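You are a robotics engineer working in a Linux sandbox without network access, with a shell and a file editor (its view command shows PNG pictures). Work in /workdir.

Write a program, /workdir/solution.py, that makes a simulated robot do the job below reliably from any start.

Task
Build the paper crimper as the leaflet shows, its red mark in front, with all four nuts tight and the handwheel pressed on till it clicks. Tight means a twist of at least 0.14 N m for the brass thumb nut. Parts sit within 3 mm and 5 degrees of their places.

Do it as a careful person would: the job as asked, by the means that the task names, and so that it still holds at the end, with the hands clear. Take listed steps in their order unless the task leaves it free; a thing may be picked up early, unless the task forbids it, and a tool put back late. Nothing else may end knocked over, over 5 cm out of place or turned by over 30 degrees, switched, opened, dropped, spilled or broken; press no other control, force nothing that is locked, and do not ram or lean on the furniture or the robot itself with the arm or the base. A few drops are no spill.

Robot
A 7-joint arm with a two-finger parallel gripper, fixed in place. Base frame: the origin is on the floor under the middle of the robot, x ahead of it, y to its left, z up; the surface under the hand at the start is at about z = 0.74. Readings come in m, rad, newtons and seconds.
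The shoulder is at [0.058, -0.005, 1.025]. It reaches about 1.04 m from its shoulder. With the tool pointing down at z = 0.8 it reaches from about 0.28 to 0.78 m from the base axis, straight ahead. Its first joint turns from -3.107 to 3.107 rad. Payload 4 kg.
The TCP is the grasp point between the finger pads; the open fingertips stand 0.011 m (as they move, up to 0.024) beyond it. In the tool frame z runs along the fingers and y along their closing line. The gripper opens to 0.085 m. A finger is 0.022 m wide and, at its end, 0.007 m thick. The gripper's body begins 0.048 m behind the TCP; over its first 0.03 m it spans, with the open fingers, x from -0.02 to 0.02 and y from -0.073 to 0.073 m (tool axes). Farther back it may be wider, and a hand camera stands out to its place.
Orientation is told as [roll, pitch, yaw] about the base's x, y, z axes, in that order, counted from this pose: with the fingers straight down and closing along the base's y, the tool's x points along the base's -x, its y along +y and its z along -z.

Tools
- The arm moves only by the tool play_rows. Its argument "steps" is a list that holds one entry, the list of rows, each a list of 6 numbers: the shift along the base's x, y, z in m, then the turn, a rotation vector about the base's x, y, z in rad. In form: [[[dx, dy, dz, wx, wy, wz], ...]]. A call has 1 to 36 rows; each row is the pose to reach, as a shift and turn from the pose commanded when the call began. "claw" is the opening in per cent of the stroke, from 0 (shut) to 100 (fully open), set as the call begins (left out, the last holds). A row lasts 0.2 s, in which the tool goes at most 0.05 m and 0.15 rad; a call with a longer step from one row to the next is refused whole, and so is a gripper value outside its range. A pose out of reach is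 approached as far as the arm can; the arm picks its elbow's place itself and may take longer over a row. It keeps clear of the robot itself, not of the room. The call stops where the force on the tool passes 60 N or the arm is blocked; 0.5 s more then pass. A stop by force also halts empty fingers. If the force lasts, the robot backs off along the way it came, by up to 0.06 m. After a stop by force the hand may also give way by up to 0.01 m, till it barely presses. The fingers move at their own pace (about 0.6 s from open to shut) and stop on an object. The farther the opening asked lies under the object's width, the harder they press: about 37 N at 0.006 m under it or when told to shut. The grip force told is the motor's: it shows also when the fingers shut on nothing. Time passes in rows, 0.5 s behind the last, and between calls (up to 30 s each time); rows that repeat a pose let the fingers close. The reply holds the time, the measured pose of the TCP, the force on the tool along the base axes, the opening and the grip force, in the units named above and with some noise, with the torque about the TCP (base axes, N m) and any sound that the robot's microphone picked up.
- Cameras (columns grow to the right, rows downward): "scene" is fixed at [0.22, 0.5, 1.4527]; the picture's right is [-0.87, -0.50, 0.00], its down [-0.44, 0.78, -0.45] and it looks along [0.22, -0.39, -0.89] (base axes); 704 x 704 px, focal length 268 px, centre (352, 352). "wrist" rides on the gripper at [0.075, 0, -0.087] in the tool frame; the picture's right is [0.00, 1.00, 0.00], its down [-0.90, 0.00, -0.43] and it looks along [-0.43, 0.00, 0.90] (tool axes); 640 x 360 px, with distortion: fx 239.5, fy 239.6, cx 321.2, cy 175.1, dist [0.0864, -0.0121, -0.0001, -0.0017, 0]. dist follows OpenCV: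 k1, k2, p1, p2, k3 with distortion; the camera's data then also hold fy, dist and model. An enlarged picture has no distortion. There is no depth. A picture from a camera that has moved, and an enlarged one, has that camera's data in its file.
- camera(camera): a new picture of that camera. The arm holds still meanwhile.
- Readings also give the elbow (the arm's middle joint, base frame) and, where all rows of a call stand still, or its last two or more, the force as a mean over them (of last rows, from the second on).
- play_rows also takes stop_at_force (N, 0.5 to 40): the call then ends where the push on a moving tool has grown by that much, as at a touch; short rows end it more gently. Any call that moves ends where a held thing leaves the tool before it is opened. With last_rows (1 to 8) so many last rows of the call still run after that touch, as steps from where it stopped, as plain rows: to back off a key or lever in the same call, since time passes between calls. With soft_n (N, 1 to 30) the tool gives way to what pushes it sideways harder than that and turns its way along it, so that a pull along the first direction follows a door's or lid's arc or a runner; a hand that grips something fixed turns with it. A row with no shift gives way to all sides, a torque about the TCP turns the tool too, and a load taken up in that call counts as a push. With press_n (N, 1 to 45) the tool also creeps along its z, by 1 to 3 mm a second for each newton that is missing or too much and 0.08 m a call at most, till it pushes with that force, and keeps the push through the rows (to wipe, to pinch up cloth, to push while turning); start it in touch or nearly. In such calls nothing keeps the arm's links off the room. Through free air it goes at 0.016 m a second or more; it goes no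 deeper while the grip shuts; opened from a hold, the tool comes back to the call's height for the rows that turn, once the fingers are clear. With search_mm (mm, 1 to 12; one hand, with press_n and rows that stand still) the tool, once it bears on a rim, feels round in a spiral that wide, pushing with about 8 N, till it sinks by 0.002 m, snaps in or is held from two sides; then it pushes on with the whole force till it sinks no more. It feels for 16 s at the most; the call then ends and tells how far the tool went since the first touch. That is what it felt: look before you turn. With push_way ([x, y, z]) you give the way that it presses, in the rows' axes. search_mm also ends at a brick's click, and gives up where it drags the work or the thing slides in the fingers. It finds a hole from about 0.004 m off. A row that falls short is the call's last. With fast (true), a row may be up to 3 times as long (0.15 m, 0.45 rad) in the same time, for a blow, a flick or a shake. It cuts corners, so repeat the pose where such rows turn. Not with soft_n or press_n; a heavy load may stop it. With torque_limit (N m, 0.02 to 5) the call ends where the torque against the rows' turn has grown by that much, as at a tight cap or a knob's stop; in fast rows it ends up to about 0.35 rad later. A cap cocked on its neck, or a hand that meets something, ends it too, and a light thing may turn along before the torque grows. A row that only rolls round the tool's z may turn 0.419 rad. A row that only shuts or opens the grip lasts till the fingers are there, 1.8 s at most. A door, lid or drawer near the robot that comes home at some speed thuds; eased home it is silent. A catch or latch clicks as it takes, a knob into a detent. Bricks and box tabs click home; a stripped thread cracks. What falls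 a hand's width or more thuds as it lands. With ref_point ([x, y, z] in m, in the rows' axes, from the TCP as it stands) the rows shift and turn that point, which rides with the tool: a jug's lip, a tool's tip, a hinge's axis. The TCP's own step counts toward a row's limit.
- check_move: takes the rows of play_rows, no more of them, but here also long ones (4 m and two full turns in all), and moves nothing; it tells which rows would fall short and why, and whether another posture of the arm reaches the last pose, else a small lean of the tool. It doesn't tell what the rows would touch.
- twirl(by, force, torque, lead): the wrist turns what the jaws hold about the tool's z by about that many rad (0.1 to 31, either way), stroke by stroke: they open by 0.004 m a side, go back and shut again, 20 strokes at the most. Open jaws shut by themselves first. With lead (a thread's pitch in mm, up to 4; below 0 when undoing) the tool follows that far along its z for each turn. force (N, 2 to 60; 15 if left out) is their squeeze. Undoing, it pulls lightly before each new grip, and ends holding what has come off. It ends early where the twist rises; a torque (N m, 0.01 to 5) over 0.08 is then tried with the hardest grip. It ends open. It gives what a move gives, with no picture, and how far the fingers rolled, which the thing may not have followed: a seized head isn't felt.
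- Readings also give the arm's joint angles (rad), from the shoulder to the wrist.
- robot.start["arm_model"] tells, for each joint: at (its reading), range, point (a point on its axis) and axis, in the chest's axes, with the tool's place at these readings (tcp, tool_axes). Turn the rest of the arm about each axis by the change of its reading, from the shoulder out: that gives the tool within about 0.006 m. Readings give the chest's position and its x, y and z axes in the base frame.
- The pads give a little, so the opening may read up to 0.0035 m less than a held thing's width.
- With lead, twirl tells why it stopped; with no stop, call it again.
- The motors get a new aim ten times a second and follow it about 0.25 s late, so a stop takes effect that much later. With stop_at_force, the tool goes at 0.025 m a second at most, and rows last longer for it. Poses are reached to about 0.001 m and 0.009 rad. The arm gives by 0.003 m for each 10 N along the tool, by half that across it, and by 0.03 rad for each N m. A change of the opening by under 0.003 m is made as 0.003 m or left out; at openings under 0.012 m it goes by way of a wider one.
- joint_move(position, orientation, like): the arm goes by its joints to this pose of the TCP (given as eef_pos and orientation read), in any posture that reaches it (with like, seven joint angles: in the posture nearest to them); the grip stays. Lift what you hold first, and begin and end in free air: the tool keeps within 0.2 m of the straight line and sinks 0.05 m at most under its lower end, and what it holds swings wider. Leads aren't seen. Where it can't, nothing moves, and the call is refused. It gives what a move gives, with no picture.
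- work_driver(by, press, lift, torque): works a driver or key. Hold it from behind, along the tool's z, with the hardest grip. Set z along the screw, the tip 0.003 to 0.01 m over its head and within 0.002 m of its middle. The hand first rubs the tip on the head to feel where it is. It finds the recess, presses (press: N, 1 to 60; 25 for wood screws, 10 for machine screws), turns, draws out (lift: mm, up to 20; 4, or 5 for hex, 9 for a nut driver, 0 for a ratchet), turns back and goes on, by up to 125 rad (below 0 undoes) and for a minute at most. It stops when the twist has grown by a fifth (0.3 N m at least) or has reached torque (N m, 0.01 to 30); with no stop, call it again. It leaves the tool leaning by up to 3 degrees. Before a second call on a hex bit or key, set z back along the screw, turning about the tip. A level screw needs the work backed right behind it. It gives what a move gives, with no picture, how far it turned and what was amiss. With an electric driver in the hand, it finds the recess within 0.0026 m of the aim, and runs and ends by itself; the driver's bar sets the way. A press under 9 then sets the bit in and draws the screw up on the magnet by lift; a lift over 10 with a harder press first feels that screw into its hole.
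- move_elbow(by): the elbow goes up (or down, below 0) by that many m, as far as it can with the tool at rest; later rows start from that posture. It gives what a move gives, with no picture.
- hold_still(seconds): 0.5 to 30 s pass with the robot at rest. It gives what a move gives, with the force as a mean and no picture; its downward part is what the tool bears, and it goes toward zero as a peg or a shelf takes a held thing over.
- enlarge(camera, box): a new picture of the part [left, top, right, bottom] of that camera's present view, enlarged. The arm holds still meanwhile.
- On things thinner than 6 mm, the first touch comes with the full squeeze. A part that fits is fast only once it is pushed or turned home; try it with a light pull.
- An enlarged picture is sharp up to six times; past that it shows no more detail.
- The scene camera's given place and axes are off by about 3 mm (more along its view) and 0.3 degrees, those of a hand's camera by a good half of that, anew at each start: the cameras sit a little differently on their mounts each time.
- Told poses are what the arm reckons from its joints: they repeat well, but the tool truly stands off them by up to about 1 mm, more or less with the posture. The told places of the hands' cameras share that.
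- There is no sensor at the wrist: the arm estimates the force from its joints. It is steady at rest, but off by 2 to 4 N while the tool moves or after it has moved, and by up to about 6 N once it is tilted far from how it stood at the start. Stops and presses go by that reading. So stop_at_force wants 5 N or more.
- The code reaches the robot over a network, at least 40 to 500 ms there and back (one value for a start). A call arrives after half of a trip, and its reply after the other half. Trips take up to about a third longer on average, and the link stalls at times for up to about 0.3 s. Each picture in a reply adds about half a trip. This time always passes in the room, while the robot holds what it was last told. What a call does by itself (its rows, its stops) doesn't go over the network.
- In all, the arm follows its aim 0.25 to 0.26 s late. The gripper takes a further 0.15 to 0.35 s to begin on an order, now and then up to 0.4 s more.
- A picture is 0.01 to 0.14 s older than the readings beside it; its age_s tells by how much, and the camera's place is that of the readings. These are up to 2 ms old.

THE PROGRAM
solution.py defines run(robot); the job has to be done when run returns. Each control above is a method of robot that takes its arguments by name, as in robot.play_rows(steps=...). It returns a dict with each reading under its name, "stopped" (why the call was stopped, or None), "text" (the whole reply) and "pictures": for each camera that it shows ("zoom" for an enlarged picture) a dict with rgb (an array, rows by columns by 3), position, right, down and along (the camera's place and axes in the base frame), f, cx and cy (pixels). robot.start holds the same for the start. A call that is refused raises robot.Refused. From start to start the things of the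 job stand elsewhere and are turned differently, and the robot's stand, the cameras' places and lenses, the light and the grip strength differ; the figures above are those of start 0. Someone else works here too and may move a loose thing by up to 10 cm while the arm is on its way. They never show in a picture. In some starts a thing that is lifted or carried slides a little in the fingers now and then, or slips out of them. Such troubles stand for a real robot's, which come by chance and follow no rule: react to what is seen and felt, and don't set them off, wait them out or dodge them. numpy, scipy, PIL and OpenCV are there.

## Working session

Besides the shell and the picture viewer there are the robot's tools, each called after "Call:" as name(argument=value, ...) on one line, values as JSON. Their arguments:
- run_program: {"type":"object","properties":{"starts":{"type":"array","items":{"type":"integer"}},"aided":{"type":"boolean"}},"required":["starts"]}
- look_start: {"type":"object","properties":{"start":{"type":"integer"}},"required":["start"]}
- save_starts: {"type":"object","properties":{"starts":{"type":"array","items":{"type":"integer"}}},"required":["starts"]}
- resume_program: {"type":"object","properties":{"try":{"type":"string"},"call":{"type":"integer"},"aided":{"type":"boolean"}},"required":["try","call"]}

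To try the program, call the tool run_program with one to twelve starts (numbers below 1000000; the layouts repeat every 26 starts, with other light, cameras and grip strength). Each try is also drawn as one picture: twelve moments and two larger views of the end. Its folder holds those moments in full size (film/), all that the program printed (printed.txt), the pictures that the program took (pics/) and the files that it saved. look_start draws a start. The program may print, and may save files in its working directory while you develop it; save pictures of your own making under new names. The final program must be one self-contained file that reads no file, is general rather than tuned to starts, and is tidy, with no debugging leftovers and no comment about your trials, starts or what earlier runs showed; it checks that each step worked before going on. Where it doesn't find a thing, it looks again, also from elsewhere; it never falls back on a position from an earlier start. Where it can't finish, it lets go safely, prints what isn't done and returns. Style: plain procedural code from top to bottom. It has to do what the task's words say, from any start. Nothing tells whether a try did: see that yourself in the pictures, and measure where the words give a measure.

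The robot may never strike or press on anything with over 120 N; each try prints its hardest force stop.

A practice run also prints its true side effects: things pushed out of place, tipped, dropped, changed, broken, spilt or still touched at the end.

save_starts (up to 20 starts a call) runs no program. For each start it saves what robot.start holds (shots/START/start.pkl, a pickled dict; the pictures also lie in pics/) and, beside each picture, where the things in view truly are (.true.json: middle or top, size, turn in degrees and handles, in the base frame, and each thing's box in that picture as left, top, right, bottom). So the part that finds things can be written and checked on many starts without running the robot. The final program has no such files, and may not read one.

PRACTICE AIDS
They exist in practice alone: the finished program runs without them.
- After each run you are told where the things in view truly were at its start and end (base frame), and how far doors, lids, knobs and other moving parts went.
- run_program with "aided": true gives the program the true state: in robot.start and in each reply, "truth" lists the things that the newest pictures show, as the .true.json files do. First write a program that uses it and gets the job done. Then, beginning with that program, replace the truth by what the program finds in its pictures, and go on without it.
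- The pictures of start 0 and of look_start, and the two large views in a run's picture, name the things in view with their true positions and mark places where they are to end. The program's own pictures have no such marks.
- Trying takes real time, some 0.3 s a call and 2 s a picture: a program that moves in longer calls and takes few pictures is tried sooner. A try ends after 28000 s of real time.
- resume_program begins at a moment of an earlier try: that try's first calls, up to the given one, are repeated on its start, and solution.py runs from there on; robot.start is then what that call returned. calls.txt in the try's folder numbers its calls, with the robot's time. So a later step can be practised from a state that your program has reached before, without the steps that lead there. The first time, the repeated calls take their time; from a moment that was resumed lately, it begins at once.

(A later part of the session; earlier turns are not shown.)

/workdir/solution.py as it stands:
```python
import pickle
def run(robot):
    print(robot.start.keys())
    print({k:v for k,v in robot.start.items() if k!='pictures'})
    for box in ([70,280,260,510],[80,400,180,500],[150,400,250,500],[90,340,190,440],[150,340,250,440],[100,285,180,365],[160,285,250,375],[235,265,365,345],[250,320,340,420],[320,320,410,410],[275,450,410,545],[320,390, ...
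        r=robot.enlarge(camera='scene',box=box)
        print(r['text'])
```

View /tmp/m0.png

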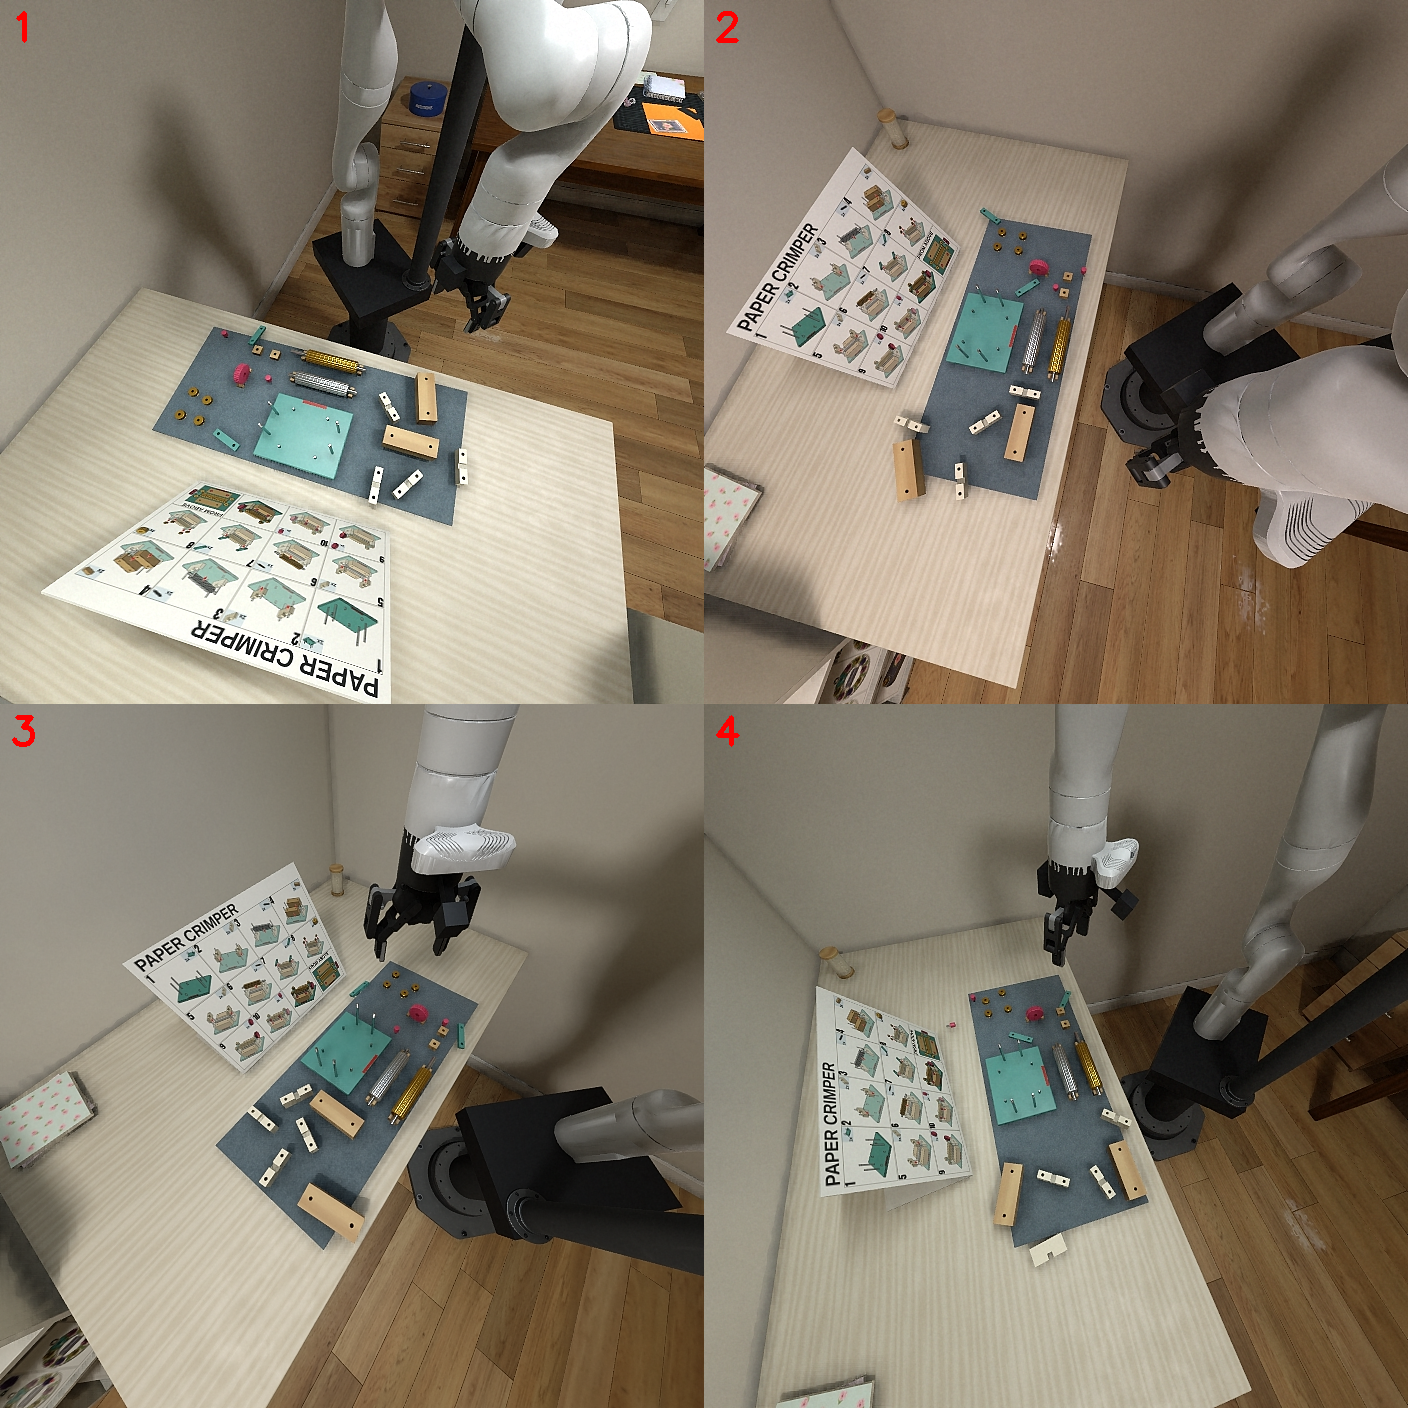

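View /tmp/m1.png

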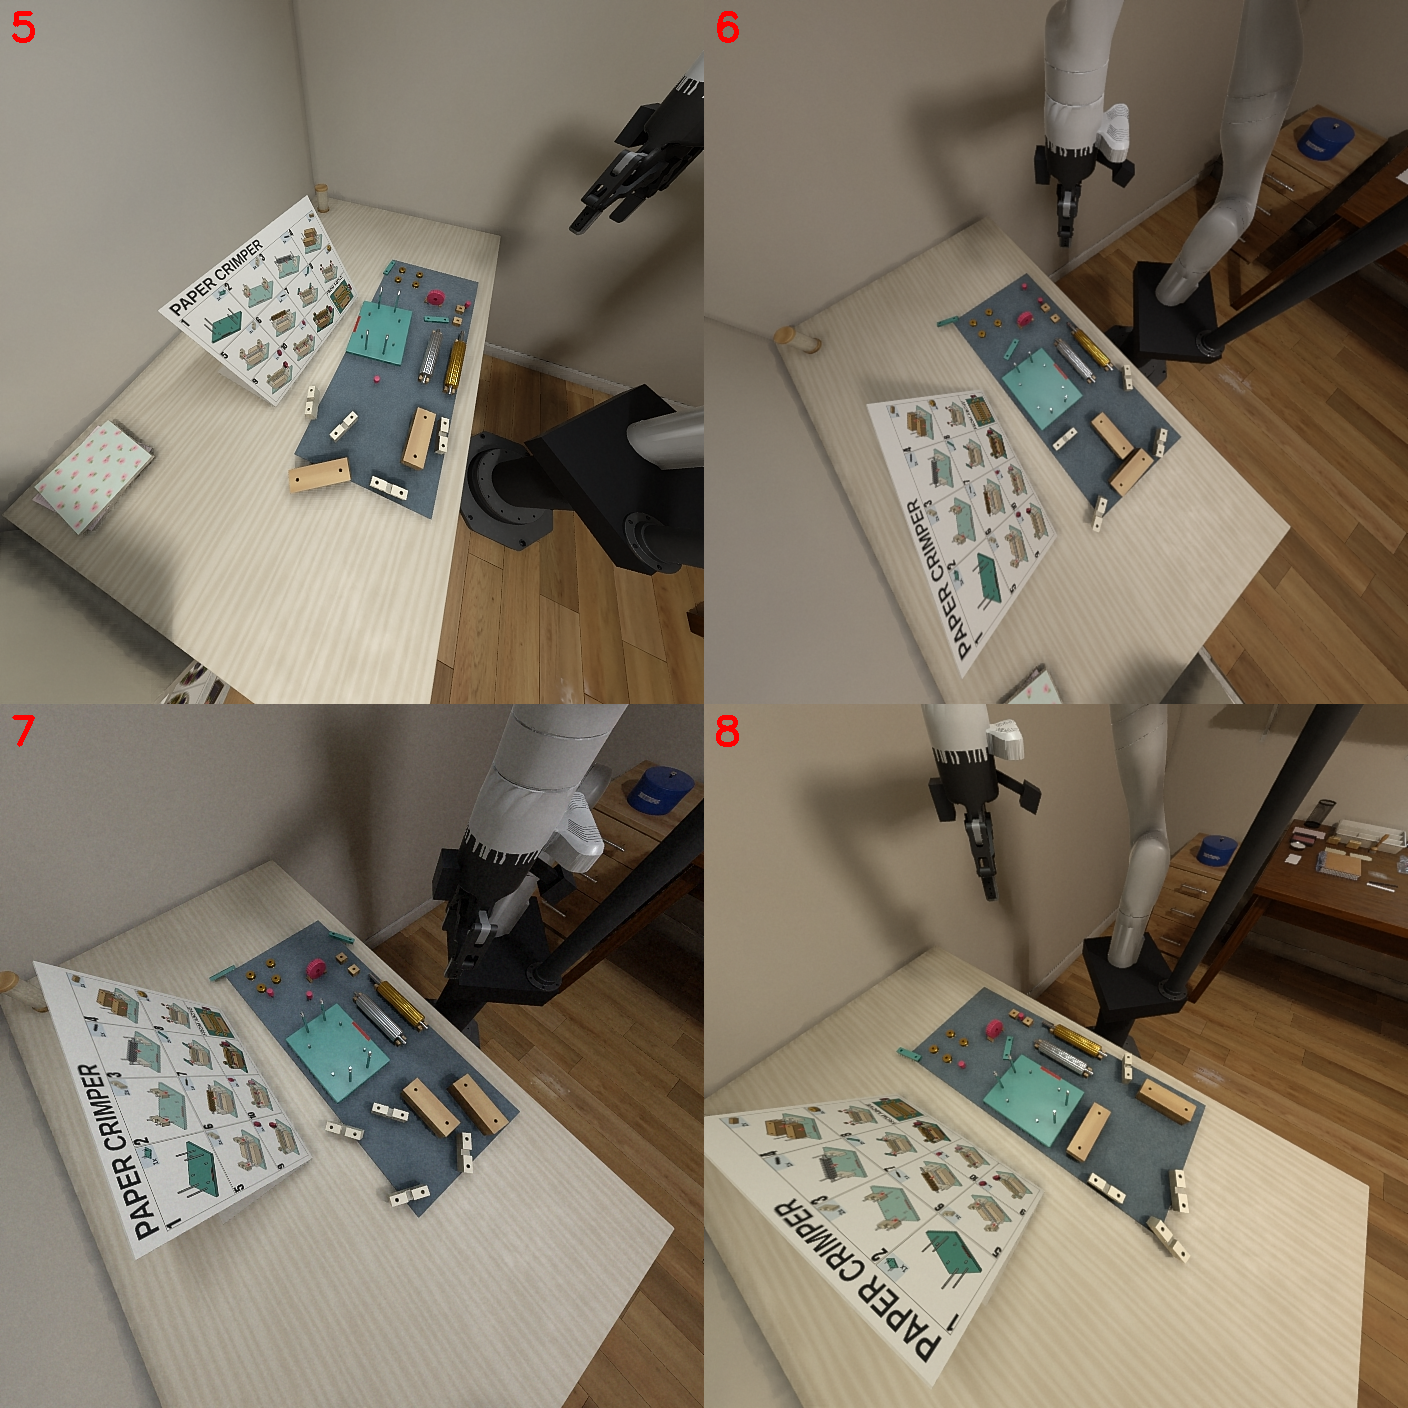

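View /tmp/m2.png

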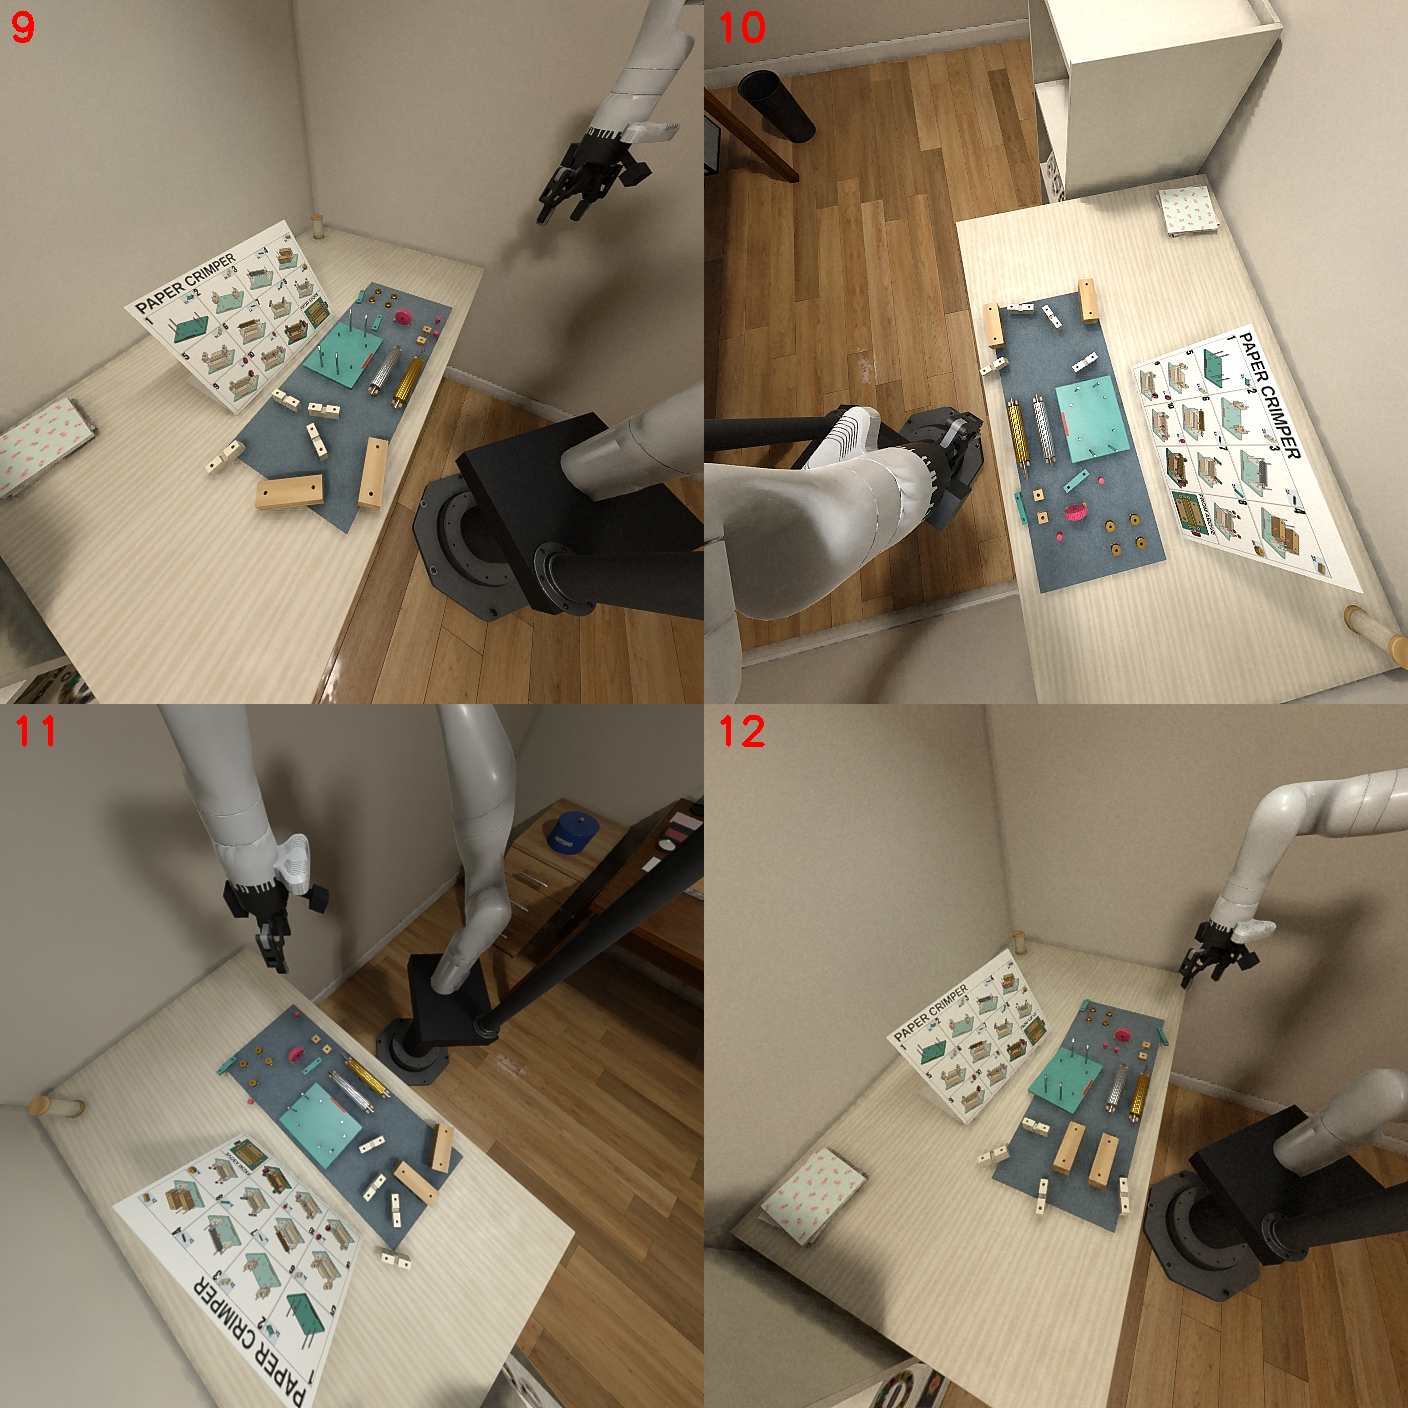

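View /workdir/runs/002_start0/film.png

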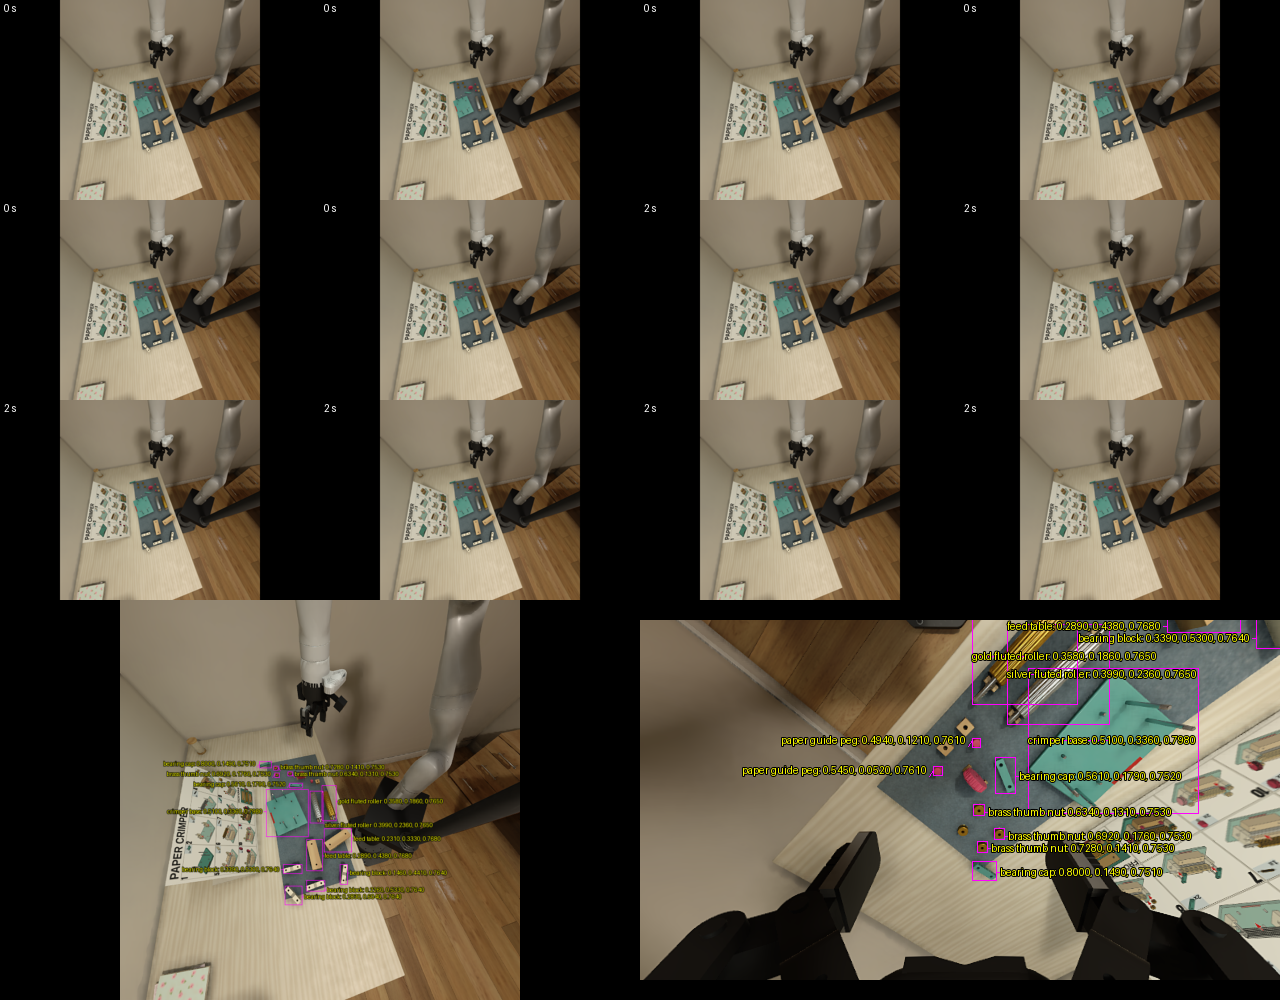

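```bash
cd /workdir; cat runs/002_start0/calls.txt; cat runs/002_start0/pics/008_zoom.json; python3 -c "
import importlib
for m in ['torch','sklearn','skimage','numba','matplotlib','mujoco','pyflakes']:
    try: importlib.import_module(m); print(m,'yes')
    except Exception as e: print(m,'no')
"; python3 --version; df -h /workdir /tmp; which gcc
```

```text
1 0.1 s enlarge
2 0.2 s enlarge
3 0.3 s enlarge
4 0.5 s enlarge
5 0.8 s enlarge
6 1.0 s enlarge
7 1.1 s enlarge
8 1.3 s enlarge
9 1.4 s enlarge
10 1.6 s enlarge
11 1.7 s enlarge
12 1.8 s enlarge
{"position": [0.22, 0.5, 1.4527], "right": [-0.8682, -0.4961, 0.0], "down": [-0.443, 0.7752, -0.4503], "along": [0.2234, -0.391, -0.8929], "f": 1449.8, "cx": 633.6, "cy": 606.5, "age_s": 0.053}torch no
sklearn no
skimage no
numba no
matplotlib no
mujoco yes
pyflakes no
Python 3.13.15
Filesystem      Size  Used Avail Use% Mounted on
/dev/vda        252G  1.4G   80G   2% /
/dev/vda        252G  1.4G   80G   2% /which: no gcc in (/usr/local/sbin:/usr/local/bin:/usr/sbin:/usr/bin:/sbin:/bin)
```

```bash
mkdir -p /workdir/dev; cd /workdir; cat > dev/lib0.py <<'E'
import time
import numpy as np, cv2
from scipy.spatial.transform import Rotation as Rot
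R0=np.diag([-1.,1,-1])
S={}
def note(r):
    if 'eef_pos' in r:
        S['p']=np.array(r['eef_pos']); S['R']=Rot.from_euler('xyz',r['orientation']).as_matrix()@R0; S['r']=r
    return r
def down(yaw_deg): return Rot.from_euler('z',yaw_deg,degrees=True).as_matrix()@R0
def brief(r):
    return f"t={r['clock']} p={r['eef_pos']} o={r['orientation']} F={r['ft_force']} M={r['moment']} w={r['gripper_width']} g={r['grasp_force']} q={r['joint angles']} stop={r['stopped']} pics={list(r.get('pictures',{}))}"
def move(robot,p,R=None,step=0.04,turn=0.13,hold=0,**kw):
    R=S['R'] if R is None else R
    d=np.array(p)-S['p']; w=Rot.from_matrix(R@S['R'].T).as_rotvec()
    n=max(1,int(np.ceil(max(np.linalg.norm(d)/step,np.linalg.norm(w)/turn))))
    rows=[list(map(float,np.r_[d,w]*(i+1)/n)) for i in range(n)]
    rows+=[rows[-1]]*hold
    r=note(robot.play_rows(steps=[rows],**kw))
    print('move',np.round(p,4),brief(r))
    extra=[l for l in r['text'].split('\n') if l.split(':')[0] not in ('clock','eef_pos','orientation','ft_force','moment','gripper_width','grasp_force','joint angles','elbow','chest position','chest axes')]
    if extra: print('    ',extra)
    return r
def grip(robot,pc,n=1):
    r=note(robot.play_rows(steps=[[[0]*6]*n],claw=pc)); print('grip',pc,brief(r)); return r
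def project(pic,X):
    X=np.atleast_2d(X); c=(X-pic['position'])@np.array([pic['right'],pic['down'],pic['along']]).T
    x,y=c[:,0]/c[:,2],c[:,1]/c[:,2]
    if 'dist' in pic:
        k1,k2,p1,p2,k3=pic['dist']; r2=x*x+y*y; s=1+k1*r2+k2*r2*r2
        x,y=x*s+2*p1*x*y+p2*(r2+2*x*x),y*s+p1*(r2+2*y*y)+2*p2*x*y
    return np.c_[pic['f']*x+pic['cx'],pic.get('fy',pic['f'])*y+pic['cy']]
def wristcam():
    R=S['R']; 
    return dict(position=S['p']+R@[0.075,0,-0.087],right=R@[0,1,0],down=R@[-0.9023,0,-0.4312],along=R@[-0.4312,0,0.9023],f=239.5,cx=321.2,cy=175.1)
def zoom(robot,X,rad,cam='wrist'):
    c=wristcam() if cam=='wrist' else S['scene']
    u=project(c,X)[0]; h=c['f']*rad/np.dot(np.array(X)-c['position'],c['along'])
    a=16/9 if cam=='wrist' else 1
    box=[u[0]-h*a,u[1]-h,u[0]+h*a,u[1]+h]
    W,H=(640,360) if cam=='wrist' else (704,704)
    box=[int(max(0,box[0])),int(max(0,box[1])),int(min(W,box[2])),int(min(H,box[3]))]
    r=robot.enlarge(camera=cam,box=box); z=r['pictures']['zoom']; print('zoom',box,z['rgb'].shape,z['f'],z['cx'],z['cy'],list(r.keys()))
    return r
def begin(robot):
    note(robot.start)
    if 'scene' in robot.start.get('pictures',{}): S['scene']=robot.start['pictures']['scene']
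E
cat > dev/e1.py <<'E'
def run(robot):
    begin(robot)
    t0=time.time()
    zoom(robot,S['p']+[0,0,0.08],0.13,'scene')
    move(robot,[0.48,0.3,1.0],down(-45))
    zoom(robot,S['p']+[0,0,0.08],0.13,'scene')
    r=robot.camera(camera='wrist'); print(r.keys(), r['text'])
    move(robot,[0.51,0.336,0.93],down(-125))
    zoom(robot,S['p']+[0,0,0.08],0.13,'scene')
    zoom(robot,[0.51,0.336,0.79],0.11)
    for X,yaw,h,rad in (([0.339,0.53,0.764],-135,0.06,0.04),([0.289,0.438,0.768],-45,0.06,0.06),([0.399,0.236,0.765],-45,0.08,0.1),([0.561,0.179,0.752],-135,0.07,0.04),([0.634,0.131,0.753],-135,0.06,0.025),([0.575,0.11,0.77],-135,0.07,0.045),([0.494,0.121,0.761],-135,0.05,0.03)):
        X=np.array(X)
        move(robot,S['p']*[1,1,0]+[0,0,0.93])
        move(robot,X*[1,1,0]+[0,0,0.93],down(yaw))
        move(robot,X+[0,0,h])
        zoom(robot,X,rad)
    print('real',time.time()-t0)
E
cat dev/lib0.py dev/e1.py > solution.py
```

```text
(no output)
```

Call:
run_program(starts=[0])

```text
start 0: the program ran to its end; ended at 38 s after 35 calls; force stops 0; side effects: none; picture: runs/003_start0/film.png
truly, at the start (base frame, m): crimper base middle [0.51, 0.336, 0.798], turned 145.0 degrees; bearing block middle [0.146, 0.441, 0.764], turned -162.0 degrees; bearing block middle [0.283, 0.604, 0.764], turned -102.0 degrees; bearing block middle [0.339, 0.53, 0.764], turned -45.0 degrees; bearing block middle [0.226, 0.533, 0.764], turned 138.0 degrees; silver fluted roller middle [0.399, 0.236, 0.765], turned 45.0 degrees; gold fluted roller middle [0.358, 0.186, 0.765], turned 45.0 degrees; feed table middle [0.289, 0.438, 0.768], turned -45.0 degrees; paper guide peg middle [0.494, 0.121, 0.761], turned 48.0 degrees; bearing cap middle [0.561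, 0.179, 0.752], turned -65.0 degrees; feed table middle [0.231, 0.333, 0.768], turned 63.0 degrees; paper guide peg middle [0.545, 0.052, 0.761], turned -92.0 degrees; bearing cap middle [0.8, 0.149, 0.751], turned 134.0 degrees; brass thumb nut middle [0.692, 0.176, 0.753], turned -45.0 degrees; brass thumb nut middle [0.728, 0.141, 0.753], turned -45.0 degrees; brass thumb nut middle [0.634, 0.131, 0.753], turned -5.0 degrees
truly, at the end (base frame, m): crimper base middle [0.51, 0.336, 0.798], turned 145.0 degrees; bearing block middle [0.146, 0.441, 0.764], turned -162.0 degrees; bearing block middle [0.283, 0.604, 0.764], turned -102.0 degrees; bearing block middle [0.339, 0.53, 0.764], turned -45.0 degrees; bearing block middle [0.226, 0.533, 0.764], turned 138.0 degrees; silver fluted roller middle [0.399, 0.236, 0.765], turned 45.0 degrees; gold fluted roller middle [0.358, 0.186, 0.765], turned 45.0 degrees; feed table middle [0.289, 0.438, 0.768], turned -45.0 degrees; paper guide peg middle [0.494, 0.121, 0.761], turned 48.0 degrees; bearing cap middle [0.561, 0.179, 0.752], turned -65.0 degrees; feed table middle [0.231, 0.333, 0.768], turned 63.0 degrees; paper guide peg middle [0.545, 0.052, 0.761], turned -92.0 degrees; bearing cap middle [0.8, 0.149, 0.751], turned 134.0 degrees; brass thumb nut middle [0.692, 0.176, 0.753], turned -45.0 degrees; brass thumb nut middle [0.728, 0.141, 0.753], turned -45.0 degrees; brass thumb nut middle [0.634, 0.131, 0.753], turned -5.0 degrees
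, 0.19, 1.286, 0.442] stop=None pics=[]
     ["joints allow a turn about the tool's z of: [4.014, -2.967]"]
move [0.634 0.131 0.813] t=30.6 p=[0.6343, 0.1313, 0.814] o=[0.0, 0.002, -2.358] F=[-1.5, 0.3, 0.7] M=[0.11, -0.31, -0.14] w=0.0851 g=0.0 q=[0.101, 0.897, -0.239, 1.255, 0.22, 1.012, 0.414] stop=None pics=[]
     ["joints allow a turn about the tool's z of: [4.189, -3.142]"]
zoom [257, 145, 385, 217] (358, 640, 3) 1194.3 320.5 149.8 ['stopped', 'text', '4.99 times; it has an f, cx and cy of its own', 'pictures']
move [0.6343 0.1313 0.93  ] t=32.0 p=[0.6341, 0.1309, 0.9293] o=[0.0, 0.004, -2.36] F=[-0.4, -1.0, -0.1] M=[0.21, -0.08, 0.03] w=0.0851 g=0.0 q=[0.087, 0.775, -0.284, 1.11, 0.204, 1.279, 0.431] stop=None pics=[]
     ["joints allow a turn about the tool's z of: [4.014, -2.967]"]
move [0.575 0.11  0.93 ] t=33.0 p=[0.5743, 0.1096, 0.93] o=[0.0, -0.001, -2.351] F=[-0.7, -1.1, 0.8] M=[0.19, -0.01, 0.03] w=0.0851 g=0.0 q=[0.035, 0.632, -0.298, 1.384, 0.194, 1.157, 0.431] stop=None pics=[]
     ["joints allow a turn about the tool's z of: [4.363, -3.142]"]
move [0.575 0.11  0.84 ] t=34.4 p=[0.5753, 0.1109, 0.8396] o=[-0.002, -0.007, -2.351] F=[-1.5, -0.2, 0.2] M=[0.22, -0.23, -0.04] w=0.0851 g=0.1 q=[0.054, 0.747, -0.269, 1.489, 0.229, 0.942, 0.401] stop=None pics=[]
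     ["joints allow a turn about the tool's z of: [4.363, -3.316]"]
zoom [211, 113, 432, 237] (358, 640, 3) 696.3 318.4 179.3 ['stopped', 'text', '2.91 times; it has an f, cx and cy of its own', 'pictures']
move [0.5753 0.1109 0.93  ] t=35.7 p=[0.5749, 0.1104, 0.9307] o=[-0.002, -0.005, -2.35] F=[0.3, 0.1, -0.5] M=[0.06, 0.03, -0.07] w=0.0851 g=0.1 q=[0.04, 0.635, -0.293, 1.375, 0.19, 1.164, 0.435] stop=None pics=[]
     ["joints allow a turn about the tool's z of: [4.363, -3.142]"]
move [0.494 0.121 0.93 ] t=36.9 p=[0.4945, 0.1214, 0.9292] o=[0.004, 0.004, -2.36] F=[-0.3, 0.1, -0.2] M=[0.15, 0.02, -0.03] w=0.0851 g=0.2 q=[0.056, 0.473, -0.312, 1.669, 0.168, 1.023, 0.358] stop=None pics=[]
     ["joints allow a turn about the tool's z of: [4.538, -3.491]"]
move [0.494 0.121 0.811] t=38.2 p=[0.4937, 0.1208, 0.811] o=[0.002, 0.0, -2.36] F=[-0.8, -0.3, -0.1] M=[0.2, -0.16, 0.03] w=0.0851 g=0.0 q=[0.099, 0.658, -0.253, 1.81, 0.241, 0.705, 0.297] stop=None pics=[]
     ["joints allow a turn about the tool's z of: [4.538, -3.491]"]
zoom [239, 141, 403, 233] (358, 640, 3) 936.8 320.1 133.0 ['stopped', 'text', '3.91 times; it has an f, cx and cy of its own', 'pictures']
real 42.38556480407715
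```

```bash
cd /workdir; d=$(ls -d runs/* | tail -1); echo $d; cat $d/printed.txt | cut -c1-330; ls $d/pics | grep png | tr '\n' ' '
```

```text
runs/003_start0
zoom [265, 102, 416, 253] (704, 704, 3) 1248.2 405.6 1165.6 ['stopped', 'text', '4.66 times; it has an f, cx and cy of its own', 'pictures']
move [0.48 0.3  1.  ] t=2.9 p=[0.4806, 0.2995, 1.001] o=[-0.002, 0.0, -0.784] F=[-1.6, -0.4, -0.4] M=[0.06, -0.33, 0.0] w=0.0851 g=0.1 q=[0.236, 0.628, -0.707, 1.272, 0.398, 1.382, 1.44] stop=None pics=[]
     ["joints allow a turn about the tool's z of: [5.585, -2.094]"]
zoom [205, 218, 353, 367] (704, 704, 3) 1264.9 696.9 633.1 ['stopped', 'text', '4.73 times; it has an f, cx and cy of its own', 'pictures']
dict_keys(['stopped', 'text', 'taken', 'pictures']) taken
move [0.51  0.336 0.93 ] t=5.9 p=[0.51, 0.3358, 0.9291] o=[0.004, -0.003, -2.182] F=[-1.4, -0.4, 0.6] M=[0.01, -0.25, 0.0] w=0.0851 g=0.1 q=[0.475, 0.716, -0.321, 1.232, 0.225, 1.229, 0.162] stop=None pics=[]
     ["joints allow a turn about the tool's z of: [4.014, -3.316]"]
zoom [198, 257, 331, 389] (704, 704, 3) 1417.1 815.2 505.5 ['stopped', 'text', '5.29 times; it has an f, cx and cy of its own', 'pictures']
zoom [122, 32, 518, 255] (358, 640, 3) 393.2 320.5 228.3 ['stopped', 'text', '1.64 times; it has an f, cx and cy of its own', 'pictures']
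move [0.51   0.3358 0.93  ] t=7.7 p=[0.5098, 0.3361, 0.93] o=[0.004, -0.002, -2.182] F=[-1.1, -0.6, 0.6] M=[0.11, -0.23, -0.02] w=0.0851 g=0.2 q=[0.475, 0.716, -0.321, 1.23, 0.225, 1.23, 0.162] stop=None pics=[]
     ["joints allow a turn about the tool's z of: [4.014, -3.316]"]
move [0.339 0.53  0.93 ] t=9.8 p=[0.3383, 0.5302, 0.9303] o=[0.0, 0.002, -2.361] F=[-0.1, -0.7, -0.4] M=[0.1, -0.05, -0.02] w=0.0851 g=0.1 q=[0.967, 0.799, -0.264, 1.056, 0.195, 1.309, -0.424] stop=None pics=[]
     ["joints allow a turn about the tool's z of: [2.967, -3.84]"]
move [0.339 0.53  0.824] t=11.0 p=[0.3392, 0.5305, 0.8238] o=[0.0, 0.002, -2.361] F=[-1.5, -0.2, 0.4] M=[0.05, -0.33, -0.13] w=0.0851 g=0.1 q=[0.956, 0.909, -0.265, 1.197, 0.239, 1.063, -0.459] stop=None pics=[]
     ["joints allow a turn about the tool's z of: [3.316, -4.014]"]
zoom [218, 124, 424, 240] (358, 640, 3) 744.2 319.9 157.9 ['stopped', 'text', '3.11 times; it has an f, cx and cy of its own', 'pictures']
move [0.3392 0.5305 0.93  ] t=12.3 p=[0.3389, 0.5298, 0.9296] o=[-0.002, 0.002, -2.361] F=[-0.9, -0.8, -0.5] M=[0.16, -0.12, -0.04] w=0.0851 g=0.0 q=[0.956, 0.799, -0.281, 1.059, 0.208, 1.307, -0.429] stop=None pics=[]
     ["joints allow a turn about the tool's z of: [2.967, -3.84]"]
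move [0.289 0.438 0.93 ] t=15.4 p=[0.29, 0.4379, 0.9308] o=[0.0, 0.003, -0.778] F=[0.2, -0.3, -0.6] M=[0.16, 0.11, -0.08] w=0.0851 g=0.0 q=[0.668, 0.646, -0.698, 1.496, 0.431, 1.157, 0.922] stop=None pics=[]
     ["joints allow a turn about the tool's z of: [5.236, -2.618]"]
move [0.289 0.438 0.828] t=16.6 p=[0.2878, 0.4389, 0.8269] o=[0.002, 0.0, -0.782] F=[-2.1, -0.6, 0.2] M=[0.15, -0.39, -0.09] w=0.0851 g=0.0 q=[0.721, 0.778, -0.611, 1.627, 0.536, 0.908, 0.827] stop=None pics=[]
     ["joints allow a turn about the tool's z of: [5.236, -2.618]"]
zoom [166, 96, 476, 271] (358, 640, 3) 496.2 319.4 162.2 ['stopped', 'text', '2.07 times; it has an f, cx and cy of its own', 'pictures']
move [0.2878 0.4389 0.93  ] t=17.9 p=[0.289, 0.4378, 0.9314] o=[0.005, 0.002, -0.781] F=[-0.3, 0.2, -0.4] M=[-0.07, -0.08, -0.09] w=0.0851 g=0.1 q=[0.675, 0.639, -0.691, 1.503, 0.429, 1.152, 0.915] stop=None pics=[]
     ["joints allow a turn about the tool's z of: [5.236, -2.618]"]
move [0.399 0.236 0.93 ] t=19.7 p=[0.3984, 0.2363, 0.9289] o=[-0.003, -0.002, -0.787] F=[-1.3, 0.4, 0.8] M=[-0.05, -0.29, -0.05] w=0.0851 g=0.1 q=[0.079, 0.49, -0.761, 1.777, 0.389, 1.035, 1.368] stop=None pics=[]
     ["joints allow a turn about the tool's z of: [5.934, -2.443]"]
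move [0.399 0.236 0.845] t=21.1 p=[0.3992, 0.2365, 0.8448] o=[-0.007, -0.005, -0.789] F=[-0.4, 0.4, -0.8] M=[0.09, -0.06, 0.17] w=0.0851 g=0.1 q=[0.161, 0.621, -0.658, 1.887, 0.518, 0.815, 1.257] stop=None pics=[]
     ["joints allow a turn about the tool's z of: [5.934, -2.443]"]
zoom [88, 38, 554, 300] (358, 640, 3) 335.5 318.9 187.0 ['stopped', 'text', '1.40 times; it has an f, cx and cy of its own', 'pictures']
move [0.3992 0.2365 0.93  ] t=22.4 p=[0.399, 0.2358, 0.9304] o=[-0.004, -0.005, -0.789] F=[-1.1, 0.5, -0.1] M=[-0.06, -0.27, -0.02] w=0.0851 g=0.0 q=[0.08, 0.487, -0.759, 1.775, 0.389, 1.038, 1.367] stop=None pics=[]
     ["joints allow a turn about the tool's z of: [5.934, -2.443]"]
move [0.561 0.179 0.93 ] t=25.6 p=[0.5614, 0.1795, 0.9295] o=[-0.002, 0.002, -2.355] F=[-0.5, -0.1, -0.3] M=[-0.05, -0.11, 0.01] w=0.0851 g=0.1 q=[0.173, 0.646, -0.293, 1.36, 0.187, 1.164, 0.304] stop=None pics=[]
     ["joints allow a turn about the tool's z of: [4.189, -3.316]"]
move [0.561 0.179 0.822] t=26.8 p=[0.561, 0.1792, 0.8226] o=[0.0, 0.002, -2.351] F=[-0.9, -0.1, 0.7] M=[0.01, -0.2, 0.01] w=0.0851 g=0.0 q=[0.19, 0.777, -0.258, 1.494, 0.229, 0.899, 0.272] stop=None pics=[]
     ["joints allow a turn about the tool's z of: [4.189, -3.316]"]
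zoom [223, 120, 418, 229] (358, 640, 3) 791.5 321.6 181.1 ['stopped', 'text', '3.30 times; it has an f, cx and cy of its own', 'pictures']
move [0.561  0.1792 0.93  ] t=28.2 p=[0.5606, 0.1787, 0.9301] o=[0.0, 0.004, -2.351] F=[-0.9, -0.3, -0.7] M=[0.09, -0.12, 0.01] w=0.0851 g=0.0 q=[0.175, 0.641, -0.288, 1.365, 0.183, 1.159, 0.309] stop=None pics=[]
     ["joints allow a turn about the tool's z of: [4.189, -3.316]"]
move [0.634 0.131 0.93 ] t=29.4 p=[0.6341, 0.131, 0.9298] o=[-0.004, 0.002, -2.358] F=[-1.1, 0.4, -0.9] M=[-0.11, -0.12, -0.02] w=0.0851 g=0.0 q=[0.094, 0.775, -0.267, 1.103, 0.19, 1.286, 0.442] stop=None pics=[]
     ["joints allow a turn about the tool's z of: [4.014, -2.967]"]
move [0.634 0.131 0.813] t=30.6 p=[0.6343, 0.1313, 0.814] o=[0.0, 0.002, -2.358] F=[-1.5, 0.3, 0.7] M=[0.11, -0.31, -0.14] w=0.0851 g=0.0 q=[0.101, 0.897, -0.239, 1.255, 0.22, 1.012, 0.414] stop=None pics=[]
     ["joints allow a turn about the tool's z of: [4.189, -3.142]"]
zoom [257, 145, 385, 217] (358, 640, 3) 1194.3 320.5 149.8 ['stopped', 'text', '4.99 times; it has an f, cx and cy of its own', 'pictures']
move [0.6343 0.1313 0.93  ] t=32.0 p=[0.6341, 0.1309, 0.9293] o=[0.0, 0.004, -2.36] F=[-0.4, -1.0, -0.1] M=[0.21, -0.08, 0.03] w=0.0851 g=0.0 q=[0.087, 0.775, -0.284, 1.11, 0.204, 1.279, 0.431] stop=None pics=[]
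     ["joints allow a turn about the tool's z of: [4.014, -2.967]"]
move [0.575 0.11  0.93 ] t=33.0 p=[0.5743, 0.1096, 0.93] o=[0.0, -0.001, -2.351] F=[-0.7, -1.1, 0.8] M=[0.19, -0.01, 0.03] w=0.0851 g=0.0 q=[0.035, 0.632, -0.298, 1.384, 0.194, 1.157, 0.431] stop=None pics=[]
     ["joints allow a turn about the tool's z of: [4.363, -3.142]"]
move [0.575 0.11  0.84 ] t=34.4 p=[0.5753, 0.1109, 0.8396] o=[-0.002, -0.007, -2.351] F=[-1.5, -0.2, 0.2] M=[0.22, -0.23, -0.04] w=0.0851 g=0.1 q=[0.054, 0.747, -0.269, 1.489, 0.229, 0.942, 0.401] stop=None pics=[]
     ["joints allow a turn about the tool's z of: [4.363, -3.316]"]
zoom [211, 113, 432, 237] (358, 640, 3) 696.3 318.4 179.3 ['stopped', 'text', '2.91 times; it has an f, cx and cy of its own', 'pictures']
move [0.5753 0.1109 0.93  ] t=35.7 p=[0.5749, 0.1104, 0.9307] o=[-0.002, -0.005, -2.35] F=[0.3, 0.1, -0.5] M=[0.06, 0.03, -0.07] w=0.0851 g=0.1 q=[0.04, 0.635, -0.293, 1.375, 0.19, 1.164, 0.435] stop=None pics=[]
     ["joints allow a turn about the tool's z of: [4.363, -3.142]"]
move [0.494 0.121 0.93 ] t=36.9 p=[0.4945, 0.1214, 0.9292] o=[0.004, 0.004, -2.36] F=[-0.3, 0.1, -0.2] M=[0.15, 0.02, -0.03] w=0.0851 g=0.2 q=[0.056, 0.473, -0.312, 1.669, 0.168, 1.023, 0.358] stop=None pics=[]
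     ["joints allow a turn about the tool's z of: [4.538, -3.491]"]
move [0.494 0.121 0.811] t=38.2 p=[0.4937, 0.1208, 0.811] o=[0.002, 0.0, -2.36] F=[-0.8, -0.3, -0.1] M=[0.2, -0.16, 0.03] w=0.0851 g=0.0 q=[0.099, 0.658, -0.253, 1.81, 0.241, 0.705, 0.297] stop=None pics=[]
     ["joints allow a turn about the tool's z of: [4.538, -3.491]"]
zoom [239, 141, 403, 233] (358, 640, 3) 936.8 320.1 133.0 ['stopped', 'text', '3.91 times; it has an f, cx and cy of its own', 'pictures']
real 42.38556480407715
000_scene.png 000_wrist.png 001_zoom.png 003_zoom.png 004_wrist.png 007_zoom.png 008_zoom.png 013_zoom.png 018_zoom.png 022_zoom.png 027_zoom.png 032_zoom.png 037_zoom.png 041_zoom.png 
```

```bash
cd /workdir; cat > dev/mont.py <<'E'
import sys,cv2,numpy as np
def mont(files,out,cols=2,h=None):
    ims=[cv2.imread(f) if isinstance(f,str) else f for f in files]
    if h: ims=[cv2.resize(i,(int(i.shape[1]*h/i.shape[0]),h),interpolation=cv2.INTER_AREA) for i in ims]
    H=max(i.shape[0] for i in ims);W=max(i.shape[1] for i in ims)
    rows=(len(ims)+cols-1)//cols
    o=np.zeros((rows*H,cols*W,3),np.uint8)
    for k,i in enumerate(ims):
        y,x=k//cols*H,k%cols*W; o[y:y+i.shape[0],x:x+i.shape[1]]=i
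        if isinstance(files[k],str): cv2.putText(o,files[k].split('/')[-1][:-4],(x+4,y+14),0,0.45,(0,255,255),1)
    cv2.imwrite(out,o)
if __name__=='__main__':
    mont(sys.argv[4:],sys.argv[1],int(sys.argv[2]),int(sys.argv[3]) or None)
E
d=runs/003_start0/pics; python3 dev/mont.py /tmp/a.png 3 500 $d/001_zoom.png $d/003_zoom.png $d/007_zoom.png;  python3 dev/mont.py /tmp/b.png 2 0 $d/008_zoom.png $d/013_zoom.png $d/018_zoom.png $d/022_zoom.png $d/027_zoom.png $d/032_zoom.png $d/037_zoom.png $d/041_zoom.png
```

```text
(no output)
```

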